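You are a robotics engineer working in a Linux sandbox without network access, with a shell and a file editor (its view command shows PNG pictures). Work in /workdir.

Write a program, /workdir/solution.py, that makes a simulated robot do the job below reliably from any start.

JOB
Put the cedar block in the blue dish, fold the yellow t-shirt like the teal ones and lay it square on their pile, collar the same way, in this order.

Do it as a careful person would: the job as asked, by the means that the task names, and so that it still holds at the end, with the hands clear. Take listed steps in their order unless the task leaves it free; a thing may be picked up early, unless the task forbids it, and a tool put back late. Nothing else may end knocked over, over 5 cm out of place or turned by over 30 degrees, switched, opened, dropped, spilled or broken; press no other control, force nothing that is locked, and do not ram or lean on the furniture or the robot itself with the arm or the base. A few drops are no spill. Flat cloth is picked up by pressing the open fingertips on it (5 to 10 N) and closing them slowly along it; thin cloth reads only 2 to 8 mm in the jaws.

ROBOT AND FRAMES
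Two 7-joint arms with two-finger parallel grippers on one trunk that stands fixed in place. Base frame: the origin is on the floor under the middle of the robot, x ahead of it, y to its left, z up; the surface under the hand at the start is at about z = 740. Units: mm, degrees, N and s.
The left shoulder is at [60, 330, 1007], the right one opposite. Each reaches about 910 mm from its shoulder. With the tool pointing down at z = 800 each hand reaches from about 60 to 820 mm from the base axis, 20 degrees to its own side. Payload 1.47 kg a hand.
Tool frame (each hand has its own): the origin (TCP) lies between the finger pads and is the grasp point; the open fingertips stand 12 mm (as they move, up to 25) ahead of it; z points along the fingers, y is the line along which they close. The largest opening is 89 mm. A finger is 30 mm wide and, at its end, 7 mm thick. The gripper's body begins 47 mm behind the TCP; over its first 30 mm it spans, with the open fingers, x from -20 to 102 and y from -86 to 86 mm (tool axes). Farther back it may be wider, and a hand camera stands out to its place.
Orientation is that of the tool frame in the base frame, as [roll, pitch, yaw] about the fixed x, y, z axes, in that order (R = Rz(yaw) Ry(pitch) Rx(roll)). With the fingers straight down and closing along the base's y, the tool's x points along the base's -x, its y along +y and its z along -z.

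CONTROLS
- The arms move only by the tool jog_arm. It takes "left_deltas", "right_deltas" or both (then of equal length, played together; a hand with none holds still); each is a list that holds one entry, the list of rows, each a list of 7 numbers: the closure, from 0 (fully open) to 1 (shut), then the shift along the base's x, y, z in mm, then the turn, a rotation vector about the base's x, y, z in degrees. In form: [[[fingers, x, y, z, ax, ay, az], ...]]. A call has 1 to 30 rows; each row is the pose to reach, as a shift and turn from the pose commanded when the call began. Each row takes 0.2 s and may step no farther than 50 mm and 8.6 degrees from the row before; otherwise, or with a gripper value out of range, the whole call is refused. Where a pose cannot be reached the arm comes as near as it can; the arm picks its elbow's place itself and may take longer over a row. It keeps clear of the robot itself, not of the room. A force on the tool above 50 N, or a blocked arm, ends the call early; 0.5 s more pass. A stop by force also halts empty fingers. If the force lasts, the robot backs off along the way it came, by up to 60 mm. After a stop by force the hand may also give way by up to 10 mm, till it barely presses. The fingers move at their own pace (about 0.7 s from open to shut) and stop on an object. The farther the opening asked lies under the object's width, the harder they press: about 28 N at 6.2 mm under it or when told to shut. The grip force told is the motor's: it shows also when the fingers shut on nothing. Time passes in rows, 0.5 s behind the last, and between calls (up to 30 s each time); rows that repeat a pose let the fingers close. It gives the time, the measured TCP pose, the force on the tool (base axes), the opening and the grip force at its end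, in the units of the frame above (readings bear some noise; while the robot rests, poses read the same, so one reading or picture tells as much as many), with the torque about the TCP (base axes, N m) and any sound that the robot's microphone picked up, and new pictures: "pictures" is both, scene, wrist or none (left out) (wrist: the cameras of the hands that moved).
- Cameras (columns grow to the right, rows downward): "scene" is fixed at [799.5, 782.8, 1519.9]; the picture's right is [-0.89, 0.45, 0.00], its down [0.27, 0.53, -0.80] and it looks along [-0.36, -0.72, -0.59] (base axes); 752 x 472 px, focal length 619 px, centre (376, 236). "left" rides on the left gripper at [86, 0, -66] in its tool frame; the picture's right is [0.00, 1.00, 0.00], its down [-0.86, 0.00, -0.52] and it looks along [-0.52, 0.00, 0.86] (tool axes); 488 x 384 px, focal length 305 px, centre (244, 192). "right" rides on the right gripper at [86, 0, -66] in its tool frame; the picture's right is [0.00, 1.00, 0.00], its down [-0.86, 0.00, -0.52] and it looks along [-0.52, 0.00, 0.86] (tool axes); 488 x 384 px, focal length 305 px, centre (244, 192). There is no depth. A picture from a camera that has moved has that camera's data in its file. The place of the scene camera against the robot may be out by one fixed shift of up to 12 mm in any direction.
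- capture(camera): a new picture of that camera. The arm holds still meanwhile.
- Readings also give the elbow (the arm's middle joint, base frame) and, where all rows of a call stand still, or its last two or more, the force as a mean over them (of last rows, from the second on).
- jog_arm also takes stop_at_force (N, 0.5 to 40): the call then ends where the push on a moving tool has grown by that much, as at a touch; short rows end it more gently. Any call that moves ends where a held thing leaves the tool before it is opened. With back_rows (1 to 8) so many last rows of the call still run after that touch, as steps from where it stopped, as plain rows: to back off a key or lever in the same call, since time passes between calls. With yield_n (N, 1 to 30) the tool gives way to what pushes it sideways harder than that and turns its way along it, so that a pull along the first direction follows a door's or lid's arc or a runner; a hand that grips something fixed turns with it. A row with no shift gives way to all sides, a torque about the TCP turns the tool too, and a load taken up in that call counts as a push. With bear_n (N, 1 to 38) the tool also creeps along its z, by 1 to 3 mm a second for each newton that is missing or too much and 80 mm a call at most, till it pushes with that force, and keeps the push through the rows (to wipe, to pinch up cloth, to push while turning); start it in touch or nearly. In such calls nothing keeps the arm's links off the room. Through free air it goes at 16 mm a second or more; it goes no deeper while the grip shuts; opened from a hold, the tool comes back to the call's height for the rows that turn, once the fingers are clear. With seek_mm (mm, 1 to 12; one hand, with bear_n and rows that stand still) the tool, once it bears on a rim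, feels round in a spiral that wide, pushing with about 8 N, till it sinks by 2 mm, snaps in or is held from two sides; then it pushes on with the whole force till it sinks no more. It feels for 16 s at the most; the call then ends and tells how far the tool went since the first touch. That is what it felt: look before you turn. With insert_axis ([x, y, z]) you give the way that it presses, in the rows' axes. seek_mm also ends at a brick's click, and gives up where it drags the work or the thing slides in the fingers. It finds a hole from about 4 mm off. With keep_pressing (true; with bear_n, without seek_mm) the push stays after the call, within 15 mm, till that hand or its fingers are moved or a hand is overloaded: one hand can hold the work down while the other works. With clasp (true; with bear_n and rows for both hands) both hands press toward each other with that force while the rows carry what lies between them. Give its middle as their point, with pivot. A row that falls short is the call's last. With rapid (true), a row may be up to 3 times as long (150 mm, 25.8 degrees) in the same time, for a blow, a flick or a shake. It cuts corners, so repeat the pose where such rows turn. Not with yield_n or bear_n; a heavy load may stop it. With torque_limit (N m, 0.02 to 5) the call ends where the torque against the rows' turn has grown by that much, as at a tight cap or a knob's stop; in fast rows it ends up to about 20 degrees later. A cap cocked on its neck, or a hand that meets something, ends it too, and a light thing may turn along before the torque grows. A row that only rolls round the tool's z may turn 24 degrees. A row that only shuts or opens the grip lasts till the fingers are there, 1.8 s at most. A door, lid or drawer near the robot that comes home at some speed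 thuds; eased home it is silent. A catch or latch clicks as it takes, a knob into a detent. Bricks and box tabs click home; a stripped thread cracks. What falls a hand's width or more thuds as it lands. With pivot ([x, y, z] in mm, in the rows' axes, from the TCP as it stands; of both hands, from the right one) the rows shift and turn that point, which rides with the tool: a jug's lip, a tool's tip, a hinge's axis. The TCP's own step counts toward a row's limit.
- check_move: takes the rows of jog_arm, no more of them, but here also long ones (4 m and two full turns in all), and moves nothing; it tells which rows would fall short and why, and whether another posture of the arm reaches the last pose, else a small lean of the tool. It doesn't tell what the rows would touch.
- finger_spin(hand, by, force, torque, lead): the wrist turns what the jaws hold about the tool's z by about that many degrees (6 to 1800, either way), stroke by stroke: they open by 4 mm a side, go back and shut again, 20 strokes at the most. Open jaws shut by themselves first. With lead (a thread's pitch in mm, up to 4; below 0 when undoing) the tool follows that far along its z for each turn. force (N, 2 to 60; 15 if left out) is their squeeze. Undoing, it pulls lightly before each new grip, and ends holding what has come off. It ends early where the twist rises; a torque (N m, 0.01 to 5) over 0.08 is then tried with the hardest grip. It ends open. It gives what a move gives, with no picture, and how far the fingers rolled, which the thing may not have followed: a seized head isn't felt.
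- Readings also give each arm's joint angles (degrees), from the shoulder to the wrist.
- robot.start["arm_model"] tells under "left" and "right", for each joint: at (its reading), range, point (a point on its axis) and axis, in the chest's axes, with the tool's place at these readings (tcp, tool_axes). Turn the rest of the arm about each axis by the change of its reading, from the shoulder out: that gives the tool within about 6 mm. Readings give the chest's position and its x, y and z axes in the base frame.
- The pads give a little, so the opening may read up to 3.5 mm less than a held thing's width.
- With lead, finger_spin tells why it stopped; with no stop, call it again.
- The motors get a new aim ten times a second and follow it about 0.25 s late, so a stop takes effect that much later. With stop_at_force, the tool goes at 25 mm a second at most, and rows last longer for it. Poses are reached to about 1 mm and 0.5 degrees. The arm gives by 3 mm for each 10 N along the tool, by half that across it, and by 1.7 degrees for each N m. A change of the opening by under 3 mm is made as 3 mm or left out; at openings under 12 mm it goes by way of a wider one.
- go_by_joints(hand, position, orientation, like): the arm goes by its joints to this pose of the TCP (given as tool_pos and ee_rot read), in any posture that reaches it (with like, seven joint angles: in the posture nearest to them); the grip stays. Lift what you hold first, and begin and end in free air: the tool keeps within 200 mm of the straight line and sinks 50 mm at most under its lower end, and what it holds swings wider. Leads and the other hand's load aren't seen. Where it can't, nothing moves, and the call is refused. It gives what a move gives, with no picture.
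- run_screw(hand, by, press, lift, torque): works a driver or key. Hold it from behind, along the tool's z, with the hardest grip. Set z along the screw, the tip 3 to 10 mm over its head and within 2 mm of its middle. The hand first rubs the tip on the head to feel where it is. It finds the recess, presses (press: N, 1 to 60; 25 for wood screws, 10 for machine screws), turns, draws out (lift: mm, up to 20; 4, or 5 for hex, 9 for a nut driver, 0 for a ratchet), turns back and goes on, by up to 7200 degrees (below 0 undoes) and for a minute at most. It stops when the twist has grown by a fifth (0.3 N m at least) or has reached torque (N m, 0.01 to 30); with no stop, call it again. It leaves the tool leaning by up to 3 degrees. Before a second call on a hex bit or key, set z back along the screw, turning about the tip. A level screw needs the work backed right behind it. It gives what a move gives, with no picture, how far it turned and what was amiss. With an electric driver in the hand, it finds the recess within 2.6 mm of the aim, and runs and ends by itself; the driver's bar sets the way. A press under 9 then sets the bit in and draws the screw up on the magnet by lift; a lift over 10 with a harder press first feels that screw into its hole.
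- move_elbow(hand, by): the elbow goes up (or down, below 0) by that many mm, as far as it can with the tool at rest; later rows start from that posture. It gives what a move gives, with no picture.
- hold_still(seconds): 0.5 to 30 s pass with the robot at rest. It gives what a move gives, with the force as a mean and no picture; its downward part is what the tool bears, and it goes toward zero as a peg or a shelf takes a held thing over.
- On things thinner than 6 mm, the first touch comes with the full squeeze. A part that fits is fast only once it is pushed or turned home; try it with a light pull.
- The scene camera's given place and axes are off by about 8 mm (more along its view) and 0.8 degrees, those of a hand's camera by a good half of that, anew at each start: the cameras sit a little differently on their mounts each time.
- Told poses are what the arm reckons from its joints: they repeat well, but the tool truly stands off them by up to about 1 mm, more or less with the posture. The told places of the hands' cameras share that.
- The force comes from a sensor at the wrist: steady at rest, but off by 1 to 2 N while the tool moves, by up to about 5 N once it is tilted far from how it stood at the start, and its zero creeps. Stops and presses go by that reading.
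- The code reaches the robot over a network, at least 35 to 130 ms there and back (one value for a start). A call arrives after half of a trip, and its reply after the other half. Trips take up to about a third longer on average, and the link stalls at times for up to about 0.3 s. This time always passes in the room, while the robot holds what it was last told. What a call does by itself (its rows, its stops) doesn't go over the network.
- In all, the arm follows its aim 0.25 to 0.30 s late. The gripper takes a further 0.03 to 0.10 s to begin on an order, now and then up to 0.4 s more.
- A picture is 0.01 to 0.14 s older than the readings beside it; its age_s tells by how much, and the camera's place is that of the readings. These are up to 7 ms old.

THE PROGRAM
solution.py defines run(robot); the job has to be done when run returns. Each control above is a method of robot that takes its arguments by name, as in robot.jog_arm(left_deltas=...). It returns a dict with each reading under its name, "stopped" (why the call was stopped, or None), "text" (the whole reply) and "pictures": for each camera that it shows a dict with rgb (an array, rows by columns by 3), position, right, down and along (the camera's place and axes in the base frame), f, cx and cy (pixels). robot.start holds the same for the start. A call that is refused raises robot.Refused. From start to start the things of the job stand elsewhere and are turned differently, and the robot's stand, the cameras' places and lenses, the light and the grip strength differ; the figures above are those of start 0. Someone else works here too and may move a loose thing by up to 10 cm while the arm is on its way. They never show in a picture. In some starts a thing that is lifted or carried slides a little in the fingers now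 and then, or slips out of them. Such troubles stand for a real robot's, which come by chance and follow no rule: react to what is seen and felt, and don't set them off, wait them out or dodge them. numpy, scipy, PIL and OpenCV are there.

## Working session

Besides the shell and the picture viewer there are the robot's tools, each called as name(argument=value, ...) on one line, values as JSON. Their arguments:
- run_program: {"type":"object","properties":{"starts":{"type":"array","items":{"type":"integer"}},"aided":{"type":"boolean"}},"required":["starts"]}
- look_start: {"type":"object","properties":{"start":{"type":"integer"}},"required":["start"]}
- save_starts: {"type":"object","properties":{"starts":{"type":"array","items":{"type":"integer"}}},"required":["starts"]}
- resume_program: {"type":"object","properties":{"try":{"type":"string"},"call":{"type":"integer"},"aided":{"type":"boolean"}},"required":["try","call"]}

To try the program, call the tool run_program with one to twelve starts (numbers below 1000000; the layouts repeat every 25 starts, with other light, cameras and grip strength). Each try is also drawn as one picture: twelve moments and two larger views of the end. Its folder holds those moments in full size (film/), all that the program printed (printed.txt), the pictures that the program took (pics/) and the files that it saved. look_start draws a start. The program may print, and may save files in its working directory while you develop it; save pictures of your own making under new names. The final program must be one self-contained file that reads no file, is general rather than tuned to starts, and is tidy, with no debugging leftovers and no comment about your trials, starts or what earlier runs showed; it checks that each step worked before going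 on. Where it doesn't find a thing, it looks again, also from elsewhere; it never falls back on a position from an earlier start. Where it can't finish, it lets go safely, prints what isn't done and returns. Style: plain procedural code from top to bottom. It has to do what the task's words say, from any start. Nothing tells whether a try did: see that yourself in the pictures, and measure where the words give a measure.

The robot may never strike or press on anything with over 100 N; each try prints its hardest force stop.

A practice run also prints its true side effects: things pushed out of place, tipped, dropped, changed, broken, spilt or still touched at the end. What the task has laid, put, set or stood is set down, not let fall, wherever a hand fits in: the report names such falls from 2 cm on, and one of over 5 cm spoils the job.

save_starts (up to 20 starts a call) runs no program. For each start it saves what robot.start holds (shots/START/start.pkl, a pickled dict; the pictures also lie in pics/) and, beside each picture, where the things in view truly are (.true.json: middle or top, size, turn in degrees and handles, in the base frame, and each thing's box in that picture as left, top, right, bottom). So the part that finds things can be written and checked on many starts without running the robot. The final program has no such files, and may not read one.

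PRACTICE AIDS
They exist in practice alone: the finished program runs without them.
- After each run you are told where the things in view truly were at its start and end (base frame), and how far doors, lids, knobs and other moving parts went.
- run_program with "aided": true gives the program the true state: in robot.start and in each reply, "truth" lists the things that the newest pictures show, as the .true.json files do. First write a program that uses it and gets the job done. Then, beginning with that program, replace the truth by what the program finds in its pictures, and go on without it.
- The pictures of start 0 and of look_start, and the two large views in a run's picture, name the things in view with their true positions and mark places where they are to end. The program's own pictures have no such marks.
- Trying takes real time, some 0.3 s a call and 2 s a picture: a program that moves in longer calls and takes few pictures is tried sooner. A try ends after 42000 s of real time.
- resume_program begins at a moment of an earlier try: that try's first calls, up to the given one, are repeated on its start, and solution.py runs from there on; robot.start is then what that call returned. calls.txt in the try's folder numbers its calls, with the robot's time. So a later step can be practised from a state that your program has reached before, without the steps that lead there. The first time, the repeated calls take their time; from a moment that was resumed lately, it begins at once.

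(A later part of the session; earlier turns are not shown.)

```bash
cd /workdir; ls; wc -l dev/core.py dev/hooks.py solution.py; sed -n 1,330p dev/core.py
```

```text
dev
pics
runs
shots
sim
solution.py
start0
tmp
  1191 dev/core.py
    39 dev/hooks.py
  1185 solution.py
  2415 total
"""Put the cedar block in the blue dish, then fold the yellow t-shirt and lay it on the teal pile.

The shirt is opened by hanging it from its corners until it lies flat with the chest up. It is then
folded in half, and its sides are folded under as it is draped on the pile. The hand cameras look at
it after every step, and what they show decides the next one. Units: mm, degrees, N.
"""
import cv2
import numpy as np
from scipy import ndimage as ndi
from scipy.spatial.transform import Rotation as Rot

HANDS = ("left", "right")
SHOULDER = {"left": np.array([60.0, 330, 1007]), "right": np.array([60.0, -330, 1007])}
WRIST_RANGE = (230, 636)  # distances from the shoulder that the wrist can keep
CAMERA = np.array([86.0, 0, -66])  # place of a hand's camera in the tool frame
CAMERA_DIP = 31  # angle between that camera's view and the fingers
TABLE = 740.0
OPEN, PINCH_GAP = 89.0, 40.0
SWEEP = 75  # hanging cloth is drawn this far sideways as it touches down, so that its end trails behind
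BLOCK, DISH, FOLDED = (70, 40), (130, 100), (230, 208)
CELL = 2.0  # the table is mapped from above on this grid
GRID = np.stack(np.meshgrid(np.arange(140, 1080, CELL), np.arange(-1400, 760, CELL), indexing="ij"), -1)

# Lowest hue, highest hue, least saturation and least brightness, with the table taken as white.
CEDAR, YELLOW, TEAL = (5, 31, .33, .3), (31, 60, .3, .12), (150, 196, .25, .1)
BLUE, OTHER = (200, 226, .2, .1), (60, 260, .18, .1)

# The t-shirt's pattern, measured down from the top of its collar and out from its centre line.
HALF_WIDTH, PRINT_DEPTH, FOLD_DEPTH, SIDE_FOLD, DIAGONAL = 167, 196, 233, 105, 530
MIRROR = np.array([1, -1])
SHOULDER_SEAM, CUFF, HEM = np.array([(46, 150), (138, 248), (472, HALF_WIDTH)])
WAIST = np.array([FOLD_DEPTH, HALF_WIDTH - 20])
HALF = np.array([(8, 0), (0, 56), SHOULDER_SEAM, CUFF, (202, 208), (190, HALF_WIDTH), HEM])
OUTLINE = np.vstack([HALF, HALF[:0:-1] * MIRROR])
RIM = np.vstack([np.linspace(p, q, 1 + int(np.hypot(*(p - q)) / 30), endpoint=False) for p, q in zip(OUTLINE, np.roll(OUTLINE, -1, axis=0))])
MIDDLE = np.array([250, 0])
SHEET = np.vstack([MIDDLE + share * (RIM - MIDDLE) for share in np.arange(1, 11) / 10])
MOST_STEPS = 14

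# The hands' way over the pile that folds both sides of the shirt under: offset toward the held side, and height.
DRAPE = [(30, 370), (30, 350), (-135, 192), (-135, 182), (-20, 95), (55, 40), (92, 14)]

arms = {}  # the robot, and each hand's pose, opening and camera corrections
room = {}  # what is known of the table and the things on it
exec(open("/workdir/dev/hooks.py").read()) #H


# ---------------------------------------------------------------- geometry

def unit(degrees):
    return np.stack([np.cos(np.radians(degrees)), np.sin(np.radians(degrees))], -1)


def azimuth(v):
    return np.degrees(np.arctan2(v[..., 1], v[..., 0]))


def length(v):
    return np.linalg.norm(v, axis=-1)


def wrap(degrees, period=360):
    return (degrees + period / 2) % period - period / 2


def shifted(origin, heading, ahead, left=0):
    """The point so far ahead of and to the left of origin, as seen along heading."""
    return origin + np.asarray(ahead)[..., None] * unit(heading) + np.asarray(left)[..., None] * unit(heading + 90)


def local(points, origin, heading):
    """How far points lie ahead of and to the left of origin."""
    return (points - origin) @ unit(heading), (points - origin) @ unit(heading + 90)


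def attitude(yaw, tilt=0):
    """Fingers down with the camera toward yaw, their tips swung that way by tilt."""
    return Rot.from_euler("xyz", [180, -tilt, yaw], degrees=True)


def fingertips(gap):
    """How far the fingertips stand ahead of the TCP."""
    return 25 - 13 * (gap / OPEN) ** 2


def overreach(offset, axis):
    """By how much the wrist leaves its range with the TCP at offset from the shoulder and the tool along axis."""
    d = offset - 247 * axis
    along = (d * axis).sum(-1)
    wrist = np.hypot(along, np.sqrt(np.maximum((d * d).sum(-1) - along ** 2, 0)) - 76)
    return np.maximum(0, np.maximum(wrist - WRIST_RANGE[1], WRIST_RANGE[0] - wrist))


def within_reach(hand, point, rot):
    """The orientation nearest to rot, leaning from or toward the shoulder, in which the hand reaches point."""
    offset = point - SHOULDER[hand]
    if overreach(offset, rot.apply([0, 0, 1])) == 0:
        return rot
    leans = np.arange(-40, 100)
    turns = Rot.from_rotvec(np.outer(leans, [*unit(azimuth(offset) - 90), 0]), degrees=True)
    return turns[int(np.argmin(100 * overreach(offset, turns.apply(rot.apply([0, 0, 1]))) + abs(leans)))] * rot


def pinch_table():
    """Best yaw, tilt and cost of a pinch with level fingertips, by distance (cm) and wanted yaw (5 degrees).

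    Angles count from the direction away from the shoulder.
    """
    yaw, tilt = (a.ravel() for a in np.meshgrid(np.arange(-140, 141, 5.), np.arange(-24, 57, 2.)))
    axis = np.column_stack([unit(yaw) * np.sin(np.radians(tilt))[:, None], -np.cos(np.radians(tilt))])
    askew = wrap(yaw - np.arange(0, 360, 5)[:, None])
    table = []
    for distance in range(0, 1000, 10):
        miss = overreach(np.array([distance, 0, TABLE + 20 - SHOULDER["left"][2]]), axis)
        cost = (askew / 12) ** 2 + (tilt / 10) ** 2 + (yaw / 80) ** 4 + np.where(miss > 0, 1000 + 10 * miss, 0)
        table.append(np.column_stack([yaw[cost.argmin(1)], tilt[cost.argmin(1)], cost.min(1)]))
    return np.array(table)


PINCHES = pinch_table()


def pinch_pose(hand, xy, yaw, either_way=True):
    """Yaw, tilt and cost of a pinch at xy that comes nearest to the wanted yaw or, if allowed, to its opposite."""
    offset = xy - SHOULDER[hand][:2]
    twist = wrap(yaw - azimuth(offset), 180 if either_way else 360)
    best = PINCHES[np.minimum(np.ceil(length(offset) / 10), 99).astype(int), np.round(twist / 5).astype(int) % 72]
    return best[..., 0] + azimuth(offset), best[..., 1], best[..., 2]


# ---------------------------------------------------------------- moving

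def note(reply):
    for hand in HANDS:
        if hand + "_tool_pos" in reply:
            arms[hand].update(at=np.array(reply[hand + "_tool_pos"], float), width=reply[hand + "_grip_width"],
                              rot=Rot.from_euler("xyz", reply[hand + "_ee_rot"], degrees=True), joints=reply[hand + "_joint angles"])
    heard(reply) #D
    return reply


def pose(hand):
    return arms[hand]["at"], arms[hand]["rot"], arms[hand]["gap"]


def deltas(rows):
    """Each hand's poses, given as (place, orientation, opening), in the form that the robot takes."""
    return {hand + "_deltas": [[[float(v) for v in (1 - gap / OPEN, *(place - arms[hand]["at"]),
                                                    *(rot * arms[hand]["rot"].inv()).as_rotvec(degrees=True))]
                                for place, rot, gap in poses]] for hand, poses in rows.items()}


def play(rows, **options):
    """One call of jog_arm."""
    reply = arms["robot"].jog_arm(**deltas(rows), **{"pictures": "none", **options})
    for hand, poses in rows.items():
        arms[hand]["gap"] = poses[-1][2]
    return note(reply)


def can_reach(stops):
    """Tells whether the arms can go through stops, each a dict of the hands' poses, clear of each other."""
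    try:
        text = arms["robot"].check_move(**deltas({h: [stop[h] for stop in stops] for h in stops[0]}))["text"]
    except arms["robot"].Refused as refusal:
        text = "fall short " + str(refusal) #D
        log("check", text) #D
        return False
    log("check", len(stops), text[:330].replace("\n", " ")) #D
    return "fall short" not in text


def between(start, goal, step):
    """Rows that take the hands from one stop to the next in a straight line, leaning where their reach asks for it."""
    def apart(a, b):
        return max(max(length(a[h][0] - b[h][0]) / step, np.degrees((a[h][1] * b[h][1].inv()).magnitude()) / 8.4) for h in goal)

    def part_way(hand, t):
        (at, rot, _), (to, end_rot, gap) = start[hand], goal[hand]
        place = at + t * (to - at)
        return place, within_reach(hand, place, Rot.from_rotvec(t * (end_rot * rot.inv()).as_rotvec()) * rot), gap
    count = int(np.ceil(max(1, apart(start, goal))))
    rows = [start]
    for t in np.arange(1, count + 1) / count:
        row, last = {h: part_way(h, t) for h in goal}, rows[-1]
        parts = int(np.ceil(max(1, apart(last, row) - .01)))
        rows += [{h: (last[h][0] + s * (row[h][0] - last[h][0]), Rot.from_rotvec(s * (row[h][1] * last[h][1].inv()).as_rotvec()) * last[h][1],
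                      row[h][2]) for h in goal} for s in np.arange(1, parts + 1) / parts]
    return rows[1:]


def move(stops, step=48, **options):
    """Go through stops, each a dict of the hands' poses. A stop that can't be reached is passed over."""
    hands = list(stops[0])
    while True:
        rows = []
        for number, stop in enumerate(stops):
            rows += [(number, row) for row in between(rows[-1][1] if rows else {h: pose(h) for h in hands}, stop, step)]
        sent = rows[:30]
        reply = play({h: [row[h] for _, row in sent] for h in hands}, **options)
        off = [max(length(row[h][0] - arms[h]["at"]) for h in hands) for _, row in sent]
        if reply["stopped"]:
            return reply
        if off[-1] < 12:
            stops = stops[rows[30][0]:] if len(rows) > 30 else []
        else:
            log("SHORT", np.argmin(off), "of", len(off), round(off[-1]), reply["text"][:300]) #D
            stops = stops[sent[int(np.argmin(off))][0] + 1:]
        if not stops:
            return reply


def grip(hands, gap):
    play({h: [(*pose(h)[:2], gap)] * 2 for h in hands})


def touch_down(hand):
    """Lower the hand slowly until it meets something; tells whether it did."""
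    at, rot, gap = pose(hand)
    for _ in range(2):
        at = arms[hand]["at"]
        if play({hand: [(at - [0, 0, 3 * k], rot, gap) for k in range(1, 31)]}, stop_at_force=3)["stopped"]:
            return True
    return False


def camera_pose(place, tilt, yaw=0):
    """The hand's pose that puts its camera at place, looking down and by tilt toward yaw."""
    rot = attitude(yaw, CAMERA_DIP + tilt)
    return np.array(place, float) - rot.apply(CAMERA), rot, OPEN


def rise():
    """Lift both hands well clear of the table."""
    if min(arms[h]["at"][2] for h in HANDS) < TABLE + 200:
        move([{h: (np.array([*at[:2], max(at[2], TABLE + 220)]), rot, gap) for h, (at, rot, gap) in zip(HANDS, map(pose, HANDS))}])


def make_ready(hand, bearing):
    """Put an arm into its upright posture, with the hand held out at this bearing from the shoulder."""
    place = np.array([*shifted(SHOULDER[hand][:2], bearing, 560), TABLE + 300])
    try:
        note(arms["robot"].go_by_joints(hand=hand, position=place.tolist(), orientation=[180, -10, bearing], like=[bearing, 10, 0, 95, 0, 80, 0]))
    except arms["robot"].Refused as refusal:
        log("ready refused", refusal) #D
        move([{hand: (place, attitude(bearing, 10), arms[hand]["gap"])}])


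def make_room_for(hand):
    rise()
    make_ready(HANDS[hand == "left"], -25 if hand == "left" else 25)


def take_turn(hand):
    make_room_for(hand)
    make_ready(hand, -25 if hand == "left" else 10)


def both_ready():
    rise()
    make_ready("right", -5)
    make_ready("left", -25)


# ---------------------------------------------------------------- seeing

def photos(stops):
    """Move, and take a picture with each hand that moved, corrected for its camera's colour cast and mount."""
    reply = move(stops + stops[-1:], pictures="wrist")
    shots = {}
    for hand in stops[0]:
        shot = dict(reply["pictures"].get(hand) or arms["robot"].capture(camera=hand)["pictures"][hand])
        keep(hand, shot, reply) #D
        rgb = cv2.GaussianBlur(shot["rgb"].astype("f4"), (0, 0), .6) + 1
        if "grey" not in arms[hand]:
            grey = rgb[rgb.min(2) > .68 * rgb.max(2)]
            arms[hand]["grey"] = np.median(grey[grey.sum(1) >= np.percentile(grey.sum(1), 60)], axis=0)
        shot["rgb"] = rgb / arms[hand]["grey"]
        shot["position"] = shot["position"] + arms[hand]["mount"] @ np.array([shot["down"], shot["right"]])
        shots[hand] = shot
    return shots


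def top_view(shots, z):
    """Hue, saturation and brightness over GRID at height z; zero where nothing is seen."""
    view, best = np.zeros((*GRID.shape[:2], 3), "f4"), np.zeros(GRID.shape[:2])
    for shot in shots:
        ray = np.dstack([GRID, np.full(best.shape, z)]) - shot["position"]
        depth = np.maximum(ray @ shot["along"], 1)
        u, v = (shot[c] - .5 + shot["f"] * (ray @ shot[axis]) / depth for c, axis in (("cx", "right"), ("cy", "down")))
        rows, columns = shot["rgb"].shape[:2]
        beside_fingers = (v < shot["cy"] + 44) | (abs(u - shot["cx"]) < 100)
        worth = np.minimum(np.minimum(u, columns - 1 - u), 8 * np.minimum(v, rows - 1 - v)) * beside_fingers
        view[worth > best] = cv2.remap(shot["rgb"], u.astype("f4"), v.astype("f4"), cv2.INTER_LINEAR)[worth > best]
        best = np.maximum(best, worth)
    return cv2.cvtColor(view, cv2.COLOR_RGB2HSV)


def coloured(view, colour):
    return (view[..., 0] > colour[0]) & (view[..., 0] < colour[1]) & (view[..., 1] > colour[2]) & (view[..., 2] > colour[3])


def pale(view, saturation):
    return (view[..., 1] < saturation) & (view[..., 2] > .4)


def blobs(mask):
    """The few largest patches of a mask."""
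    labels, _ = ndi.label(ndi.binary_opening(mask))
    return [labels == 1 + k for k in np.argsort(-np.bincount(labels.ravel())[1:])[:4]]


def patches(view, colour, margin=5):
    """The largest patches of a colour that lie at least margin inside the table's edge, with their holes filled."""
    mask = ndi.binary_opening(coloured(view, colour) & (room["inside"] > margin))
    return [ndi.binary_fill_holes(blob) for blob in blobs(ndi.binary_closing(mask, iterations=3))] or [mask]


def area(mask):
    return mask.sum() * CELL ** 2


def distance_from(mask):
    """A chart of the distance from a mask, negative inside it."""
    return (ndi.distance_transform_edt(~mask) - ndi.distance_transform_edt(mask)) * CELL


def at_points(chart, points):
    """The values of a chart over GRID at these points."""
    index = np.clip(np.round((points - GRID[0, 0]) / CELL).astype(int), 0, np.array(chart.shape) - 1)
```

```bash
cd /workdir; sed -n 330,760p dev/core.py
```

```text
    index = np.clip(np.round((points - GRID[0, 0]) / CELL).astype(int), 0, np.array(chart.shape) - 1)
    return chart[index[..., 0], index[..., 1]]


def rectangle(mask):
    """Centre, direction of the long side, length and width of the least rectangle round a mask."""
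    centre, size, angle = cv2.minAreaRect(GRID[mask].astype("f4"))
    return np.array(centre), angle + 90 * (size[1] > size[0]), max(size), min(size)


def find_box(shots, colour, z, sides, near=None):
    """Centre and direction of the thing of this colour that shows with about these sides; of several, the nearest."""
    found = []
    for mask in patches(top_view(shots, z), colour, 20):
        if area(mask) > .4 * sides[0] * sides[1]:
            centre, angle, long, short = rectangle(mask)
            log("box", colour[0], centre.round(), round(angle), round(long), round(short)) #D
            if abs(long - sides[0]) < 25 and abs(short - sides[1]) < 20:
                found.append((centre, angle))
    return min(found, key=lambda box: 0 if near is None else length(box[0] - near), default=None)


def find_print(view, garment):
    """Centre of the print's white band, direction of the collar and the cloth's shear, if the print lies flat in full view."""
    printed = pale(view, .28) & ndi.binary_erosion(garment, iterations=4)
    white = [GRID[b] for b in blobs(printed & (view[..., 2] > .7 * view[printed, 2].max(initial=0)))[:2]]
    if len(white) < 2 or len(white[1]) * CELL ** 2 < 600:
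        return None
    band, sun = sorted(white, key=lambda points: -np.trace(np.cov(points.T)))
    centre = band.mean(0)
    heading = azimuth(np.linalg.eigh(np.cov(band.T))[1][:, 0])
    heading += 180 * (local(sun.mean(0), centre, heading)[0] < 0)
    up, aside = local(sun.mean(0), centre, heading)
    log("print", centre.round(), round(wrap(heading), 1), "sun", round(up), round(aside), "band", np.ptp(local(band, centre, heading), axis=1).round(), len(band) * 4, len(sun) * 4) #D
    if 36 < up < 66 and abs(aside) < 12 and np.ptp(local(band, centre, heading)[1]) > 88:
        return centre, wrap(heading), aside / up
    return None


def corners(shirt):
    """The corners of the shirt's outline, each as (place, outward azimuth, sharpness); a straight edge would score 0.5."""
    disc = cv2.getStructuringElement(cv2.MORPH_ELLIPSE, (41, 41)).astype("f4")
    sharp = (1 - cv2.filter2D(shirt.astype("f4"), -1, disc / disc.sum())) * shirt
    points, found = GRID[shirt], []
    while sharp.max() > .58:
        place = GRID.reshape(-1, 2)[sharp.argmax()]
        found.append((place, azimuth(place - points[length(points - place) < 55].mean(0)), sharp.max()))
        sharp[length(GRID - place) < 55] = 0
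    return found


def cover(shirt, origin, heading, ahead, left):
    """The share of a rectangle, given by its ranges ahead and to the left of origin, that the shirt covers."""
    return at_points(shirt, shifted(origin, heading, *np.meshgrid(np.linspace(*ahead, 15), np.linspace(*left, 15)))).mean()


# ---------------------------------------------------------------- the room

def unfold_arms():
    """Bring both arms into an elbow-up posture with the cameras in front."""
    for hand, place, like in (("left", [400, 480, 1100], [-15, -30, 0, 110, 0, 80, 0]),
                              ("right", [430, -380, 1130], [-5, -35, 0, 115, 0, 70, 0])):
        note(arms["robot"].go_by_joints(hand=hand, position=place, orientation=[180, 0, 0], like=like))


def calibrate_cameras():
    """Turn each camera about the vertical: how far the table seems to shift tells the error of its mount."""
    yaws = (-35, 35)
    pairs = [photos([{"left": camera_pose([450, 220, 1350], 8, yaw), "right": camera_pose([450, -480, 1350], 8, yaw)}])
             for yaw in yaws]
    for hand in HANDS:
        views = [top_view([pair[hand]], TABLE) for pair in pairs]
        both = ndi.binary_erosion((views[0][..., 2] > 0) & (views[1][..., 2] > 0), iterations=16)
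        window = ndi.gaussian_filter(both.astype("f4"), 6)
        charts = [ndi.gaussian_laplace(view[..., 2], 2) * window for view in views]
        match = cv2.matchTemplate(np.pad(charts[1], 12), charts[0], cv2.TM_CCORR)
        shift = (np.array(np.unravel_index(ndi.zoom(match, 97 / 25).argmax(), (97, 97))) / 4 - 12) * CELL
        turned = [np.column_stack([unit(yaw), unit(yaw + 90)]) for yaw in yaws]
        arms[hand]["mount"] = np.linalg.solve(turned[1] - turned[0], shift)
        log("mount", hand, arms[hand]["mount"].round(1)) #D


def overview(y, x=None):
    """Pictures from high above with one camera over y and the other one beside it."""
    x = np.clip(room["front"] + 120, 420, 510) if x is None else x
    tilt = np.clip(azimuth(np.array([660, room.get("back", 1000) + 15 - x])) - 32, -4, 14)
    ys = {"left": y, "right": min(y - 410, -200)} if y > -20 else {"left": max(y + 410, 40), "right": max(y, -720)}
    clear = {h: (arms[h]["at"] + [0, 0, 60 * (arms[h]["at"][2] < TABLE + 200)], *pose(h)[1:]) for h in HANDS}
    shots = photos([clear, {h: camera_pose([x, ys[h], 1400], tilt) for h in HANDS}])
    return list(shots.values())


def map_table(shots):
    """Find the table's edges; tells whether it was seen."""
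    found = blobs(pale(top_view(shots, TABLE), .12))
    if not found or area(found[0]) < 2e5:
        return False
    points = GRID[found[0]]
    low, high = np.percentile(points, .15, axis=0), np.percentile(points, 99.85, axis=0)
    room.update(front=low[0], back=high[0], inside=np.minimum(GRID - low, high - GRID).min(2))
    log("table", low, high) #D
    return True


def map_pile(shots):
    """Find the pile by the print on top of it, and how much it and the other things are in the way; tells whether it was seen."""
    view = top_view(shots, room["pile_top"])
    chest = find_print(view, patches(view, TEAL)[0])
    if chest is None:
        return False
    room["pile"] = shifted(*chest[:2], 82), chest[1]
    ahead, left = local(GRID, *room["pile"])
    room["from_pile"] = distance_from((abs(ahead) < FOLDED[0] / 2 + 5) & (abs(left) < FOLDED[1] / 2 + 3))
    if "from_others" not in room:
        view = top_view(shots, TABLE + 12)
        others = coloured(view, OTHER) & ~patches(view, YELLOW)[0] & (room["inside"] > 10) & (room["from_pile"] > 30)
        room["from_others"] = distance_from(ndi.binary_opening(others, iterations=3))
    room["free"] = np.minimum(room["from_pile"], room["from_others"])
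    room["clutter"] = (np.clip(15 - room["free"], 0, 60) + 4 * np.clip(15 - room["from_pile"], 0, 40)
                       + 10 * np.maximum(0, 130 - length(GRID - room["dish"])) + 4 * np.maximum(0, GRID[..., 0] + 20 - room["back"]))
    room.update(pile_size=np.array(FOLDED)) #D
    log("pile", room["pile"]) #D
    return True


def search(found, places):
    """Look from one place after another until found(pictures) gives something; the pictures add up."""
    shots = []
    for place in places:
        shots = overview(*place) + shots
        result = found(shots)
        if result:
            return result
    return None


def surface(xy, margin):
    """The height of what lies within margin of xy."""
    if at_points(room["from_pile"], xy) < margin:
        return room["pile_top"]
    return TABLE + 16 * (at_points(room["free"], xy) < margin)


# ---------------------------------------------------------------- the block

def block_and_dish(shots):
    """The block, the dish and whether the block lies on the pile."""
    block, dish = find_box(shots, CEDAR, room["pile_top"] + 10, BLOCK), find_box(shots, BLUE, TABLE + 14, DISH)
    pile = GRID[patches(top_view(shots, room["pile_top"]), TEAL)[0]]
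    on_pile = bool(block) and (length(pile - block[0]) < 55).sum() * CELL ** 2 > 3000
    if not on_pile:
        block = find_box(shots, CEDAR, TABLE + 14, BLOCK)
    return (block, dish, on_pile) if block and dish else None


def block_grip(block, dish):
    """The easiest way to take the block and to set it along the dish: hand, yaw from its length, tilt, yaw in the dish."""
    ways = []
    for hand in HANDS:
        offsets = [np.array([*xy, z]) - SHOULDER[hand] for xy, z in ((block[0], TABLE + 55), (dish[0], TABLE + 25))]
        for turn in (0, 90, 180, 270):
            for askew in (0, -20, 20):
                yaws = (block[1] + turn, block[1] + wrap(dish[1] - block[1], 180) + turn + askew)
                twist = max(abs(wrap(yaw - azimuth(offset))) for yaw, offset in zip(yaws, offsets))
                for tilt in range(-20, 46, 5):
                    miss = sum(overreach(offset, attitude(yaw, tilt).apply([0, 0, 1])) for yaw, offset in zip(yaws, offsets))
                    cost = 5 * miss + abs(tilt) + abs(askew) / 2 + turn % 180 / 4 + twist / 20 + max(0, twist - 120)
                    ways.append((cost, hand, turn, tilt, turn + askew))
    return min(ways)[1:]


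def peek(hand, point, rot, gap):
    """A close picture of point, from a little way back along the fingers."""
    place = np.array(point) - rot.apply([17, 0, 174])
    return list(photos([{hand: (place, rot, gap)}]).values())


def home_in(hand, thing, colour, z, sides, turn, tilt):
    """Look closely at a thing until it is seen where it was last taken to be; gives its centre and direction."""
    for _ in range(4):
        seen = find_box(peek(hand, [*thing[0], z], attitude(thing[1] + turn, tilt), arms[hand]["gap"]), colour, z, sides, thing[0])
        if seen is None:
            return None
        moved = length(seen[0] - thing[0])
        thing = (seen[0], thing[1] + wrap(seen[1] - thing[1], 180))
        if moved < 20:
            return thing
    return None


def find_dish_holding(hand, dish, turn, tilt):
    """Home in on the dish, with wider looks round its last place if it has been moved away."""
    for step in ([0, 0], [0, 90], [0, -90], [90, 0], [-90, 0]):
        seen = home_in(hand, (dish[0] + step, dish[1]), BLUE, TABLE + 14, DISH, turn, tilt)
        if seen:
            return seen
    return None


def carry_block(block, dish, on_pile):
    """One attempt at taking the block and setting it down in the dish."""
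    hand, turn, tilt, turn_in_dish = block_grip(block, dish)
    log("block grip", hand, turn, tilt, turn_in_dish) #D
    take_turn(hand)
    width = BLOCK[0] if turn % 180 else BLOCK[1]
    gap = arms[hand]["gap"] = min(width + 26, OPEN)
    under = room["pile_top"] if on_pile else TABLE
    block = home_in(hand, block, CEDAR, under + 12, BLOCK, turn, tilt)
    if block is None:
        return
    rot = attitude(block[1] + turn, tilt)
    aim = np.array([*block[0], under + 8]) - rot.apply([0, 0, 20])
    move([{hand: (aim + [0, 0, 40], rot, gap)}])
    if not touch_down(hand):
        return
    felt = arms[hand]["at"][2] + rot.apply([-15 * np.sign(tilt), 0, fingertips(gap)])[2]
    log("felt", felt) #D
    taken_at = arms[hand]["at"] + [0, 0, fingertips(width) - fingertips(gap) + 3]
    move([{hand: (taken_at, rot, gap)}])
    grip([hand], width - 12)
    if abs(arms[hand]["width"] - width + 2) > 5:
        grip([hand], gap)
        return
    if on_pile:
        room["pile_top"] = felt
    move([{hand: (taken_at + [0, 0, 45], rot, width - 12)}])
    dish = find_dish_holding(hand, (dish[0], block[1] + wrap(dish[1] - block[1], 180)), turn_in_dish, tilt)
    if dish:
        rot = attitude(dish[1] + turn_in_dish, tilt)
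        aim = np.array([*dish[0], TABLE + 8]) - rot.apply([0, 0, 20])
    move([{hand: (aim + [0, 0, 35], rot, width - 12)}])
    if arms[hand]["width"] > width - 8:
        touch_down(hand)
    grip([hand], width + 10)


def put_block_in_dish():
    for attempt in range(6):
        seen = search(block_and_dish, [(room["dish"][1] - 100,), (-150,), (420,), (150, 560), (-450,)])
        if seen is None:
            return False
        block, dish, _ = seen
        room["dish"] = dish[0]
        ahead, left = local(block[0], *dish)
        log("block in dish?", round(ahead), round(left)) #D
        if abs(ahead) < 24 and abs(left) < 17 and abs(wrap(block[1] - dish[1], 180)) < 40:
            return True
        if attempt < 5:
            carry_block(*seen)
    return False


# ---------------------------------------------------------------- handling cloth

def pinch_cost(hand, xy, yaw, either_way=True):
    """How awkward a pinch at xy is: for reach, for the table's edges and for things under the fingers or the hand."""
    _, tilt, cost = pinch_pose(hand, xy, yaw, either_way)
    behind = shifted(xy, azimuth(xy - SHOULDER[hand][:2]), -70)
    return (cost + (np.maximum(0, length(xy - SHOULDER[hand][:2]) - 790) / 12) ** 2 + np.clip(50 - at_points(room["free"], xy), 0, 45) ** 2 / 20
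            + np.maximum(0, 40 - at_points(room["inside"], xy)) ** 2 / 10
            + np.maximum(0, xy[..., 0] + 125 - tilt - room["back"]) ** 2 / 10
            + (tilt > 36) * np.maximum(0, 50 - at_points(room["from_pile"], behind)))


def pair_cost(left, right):
    """How awkward it is to pinch these two spots, with the jaws closing square to the line between them."""
    line = azimuth(left - right)
    return pinch_cost("left", left, line) + pinch_cost("right", right, line) + (wrap(line - 90) / 65) ** 4


def carry_cost(hand, xy, z):
    """How awkward it is to hold cloth at this place."""
    far = np.hypot(length(xy - SHOULDER[hand][:2]), z - SHOULDER[hand][2])
    return ((np.maximum(0, far - 760) / 35) ** 2 + 30 * np.maximum(0, far - 890) + (np.maximum(0, 340 - far) / 20) ** 2
            + 5 * np.maximum(0, xy[..., 0] + 115 - room["back"]) + 5 * np.maximum(0, 205 - xy[..., 0]))


def grasp_at(hand, spot, inward, yaw, either_way=True, least_tilt=-90):
    """A planned pinch. Its tip is the point of the fingertips, in the tool frame, that meets the cloth."""
    yaw, tilt, _ = pinch_pose(hand, spot, yaw, either_way)
    tilt = max(tilt, least_tilt)
    return dict(spot=spot, inward=inward, yaw=yaw, tilt=tilt, tip=np.array([np.clip(-.8 * tilt, -12, 12), 0, 24]))


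def approach(grasps):
    """The stops that bring the open fingertips down to just over the cloth."""
    rots = {h: attitude(g["yaw"], g["tilt"]) for h, g in grasps.items()}
    return [{h: (np.array([*g["spot"], surface(g["spot"], 50) + height]) - rots[h].apply(g["tip"]), rots[h], PINCH_GAP)
             for h, g in grasps.items()} for height in (115, 24, 4)]


def held_point(hand, tip):
    return (arms[hand]["at"] + arms[hand]["rot"].apply(tip))[:2]


def pinch(grasps):
    """Pinch the cloth as planned, and again further inward where a hand comes up empty; tells whether all hold it."""
    empty = list(grasps)
    for _ in range(3):
        log("pinch", {h: (g["spot"].round(), round(g["yaw"]), g["tilt"]) for h, g in grasps.items() if h in empty}) #D
        move(approach({h: grasps[h] for h in empty}))
        rows = {}
        for hand in empty:
            if surface(grasps[hand]["spot"], 50) > surface(grasps[hand]["spot"], -10):
                touch_down(hand)
            # The finger on the other hand's side stays put, so that the cloth between the hands isn't strained.
            at, rot, _ = pose(hand)
            line = sum(g["spot"] - grasps[hand]["spot"] for g in grasps.values())
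            jaws = rot.apply([0, 1, 0])
            slide = jaws * (jaws[:2] @ line) / max(length(line), 1) * PINCH_GAP / 2
            rows[hand] = [(at + t * slide, rot, (1 - t) * PINCH_GAP) for t in (0, .25, .5, .75, 1, 1)]
        play(rows, bear_n=6)
        empty = [h for h in empty if arms[h]["width"] < 1]
        if not empty:
            for hand, grasp in grasps.items():
                grasp["spot"] = held_point(hand, grasp["tip"])
            return True
        let_go(empty)
        for hand in empty:
            grasps[hand]["spot"] = shifted(grasps[hand]["spot"], grasps[hand]["inward"], 12)
    let_go([h for h in grasps if h not in empty])
    return False


def let_go(hands):
    if hands:
        opened = {h: (*pose(h)[:2], PINCH_GAP + 5) for h in hands}
        move([opened, opened, {h: (at - rot.apply([0, 0, 35]) + [0, 0, 35], rot, gap) for h, (at, rot, gap) in opened.items()}])


def holds(hands):
    return all(arms[h]["width"] > .8 for h in hands)


def hold_of(grasps, slack=0, lean=24):
    """The middle between the hands, the heading square to their line, and each hand's grasp as seen in that frame.

    A hand keeps its tilt only where that takes its wrist away from the other hand.
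    """
    spots = [grasps[h]["spot"] for h in HANDS if h in grasps]
    middle, heading = np.mean(spots, axis=0), wrap(azimuth(spots[0] - spots[-1]) - 90) if len(spots) > 1 else 0
    hold = {}
    for hand, g in grasps.items():
        left = local(g["spot"], middle, heading)[1]
        away = g["tilt"] * (unit(g["yaw"]) @ (middle - g["spot"])) > 0
        hold[hand] = dict(left=left - np.sign(left) * slack / 2, yaw=g["yaw"] - heading, tilt=min(g["tilt"], 35) * away, tip=g["tip"], lean=lean)
    return middle, heading, hold


def holding(hold, middle, heading, z):
    """The stop at which the fingertips of a hold stand about middle, at height z.

    Where one hand is behind the other, each leans to its own side.
    """
    stop = {}
    for hand, g in hold.items():
        point = np.array([*shifted(middle, heading, 0, g["left"]), z[hand] if isinstance(z, dict) else z])
        lean = g["lean"] * np.sign(g["left"]) * np.sin(np.radians(heading))
        rot = Rot.from_rotvec([*lean * unit(heading + 90), 0], degrees=True) * attitude(heading + g["yaw"], g["tilt"])
        rot = within_reach(hand, point - within_reach(hand, point, rot).apply(g["tip"]), rot)
        stop[hand] = (point - rot.apply(g["tip"]), rot, 0)
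    return stop


def swing(hold, start, goal):
    """Stops that carry a hold from start to goal, each (middle, heading, height), keeping the hands' distance."""
    count = 1 + int(abs(goal[1] - start[1]) / 30)
    return [holding(hold, *(a + (b - a) * k / count for a, b in zip(start, goal))) for k in range(count + 1)]


def hanging(points, a, b):
    """How far points of the pattern lie toward a from the middle, and how deep they hang, when it is held at a and b."""
    along, across = local(points, (a + b) / 2, azimuth(a - b))
    return along, abs(across)


def plan_lays(held, drop, least_run, body, next_cost, senses, may_overhang=False):
    """Ways to lay down cloth that hangs by drop, so that it lies clear and can be taken next.

    The hands run sideways while they sink; after a short run the cloth's low end is bunched or hangs over the table's
    edge. Places on the cloth are given as (left, depth): body lists some, and next_cost is handed a function that puts
    them on the table. A way is (cost, where the hands finish, their heading, the sense in which the cloth then lies
    from them along it, the length of their run).
    """
    _, held_heading, hold = held
    places = GRID[::10, ::10][(room["inside"][::10, ::10] > 20) & (abs(GRID[::10, ::10, 1] - room["work_y"]) < 500)]
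    full_run, plans = drop + SWEEP + 40, []
    for heading in range(-100, 101, 10):
        turn = heading * (len(hold) > 1)

        def hands_cost(middle, z):
            cost = 0
            for hand, g in hold.items():
                xy = shifted(middle, heading, 0, g["left"])
                twist = abs(turn + g["yaw"] - azimuth(xy - SHOULDER[hand][:2]))
                cost = cost + carry_cost(hand, xy, z) + np.maximum(0, twist - 130) ** 2 / 20
                if z < TABLE + 100:
                    cost = cost + np.clip(45 - at_points(room["from_pile"], xy), 0, 45) / 2 + np.maximum(0, 25 - at_points(room["inside"], xy)) ** 2 / 40
            return cost
        finish = (turn / 70) ** 4 + ((turn - held_heading) / 90) ** 4 + hands_cost(places, TABLE + 40)
        for sense, reluctance in senses.items():
            def spot(left, depth):
                return shifted(places, heading, sense * depth, left)
            overhang = np.maximum(0, room["front"] + 20 - spot(body[:, :1], body[:, 1:])[..., 0]).mean(0)
            cost = finish + reluctance + next_cost(spot) + ((overhang / 6) ** 2 if may_overhang else 6 * overhang)
            for run in np.linspace(least_run, full_run, 4):
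                start = spot(0, run)
                swept = at_points(room["clutter"], spot(body[:, :1], body[:, 1:] * (run - SWEEP / 2) / drop)).mean(0)
                beyond = np.maximum(0, room["front"] + 60 - start[:, 0])
                total = (cost + swept + hands_cost(start, TABLE + drop + 30) + ((full_run - run) / np.where(beyond > 60, 70, 40)) ** 2
                         + beyond / (30 if len(hold) > 1 else 2))
                plans.append((total.min(), places[total.argmin()], heading, sense, run))
    return sorted(plans, key=lambda plan: plan[0])


def lay_stops(held, drop, plan):
    """The stops that lift the cloth until it hangs free, and those that lay it down as planned."""
    (middle, held_heading, hold), (_, finish, heading, sense, run) = held, plan
    turn = heading * (len(hold) > 1)
    rise = 150 if len(hold) > 1 else 330
    lift = swing(hold, (middle, held_heading, TABLE + rise), (shifted(finish, heading, sense * run), turn, TABLE + drop + 40))
    low = {h: surface(shifted(finish, heading, 0, g["left"]), 65) + 16 for h, g in hold.items()}
    slope = min(run - SWEEP, drop - 30)
    return lift, [holding(hold, shifted(finish, heading, sense * ahead), turn, {h: max(low[h], TABLE + height) for h in hold})
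                  for ahead, height in ((run, drop + 8), (run - SWEEP, drop - 40), (slope, slope - 20), (slope / 2, slope / 2 - 15), (0, 0))]


def spanning(held, span):
    return *held[:2], {h: dict(g, left=np.sign(g["left"]) * span / 2) for h, g in held[2].items()}
```

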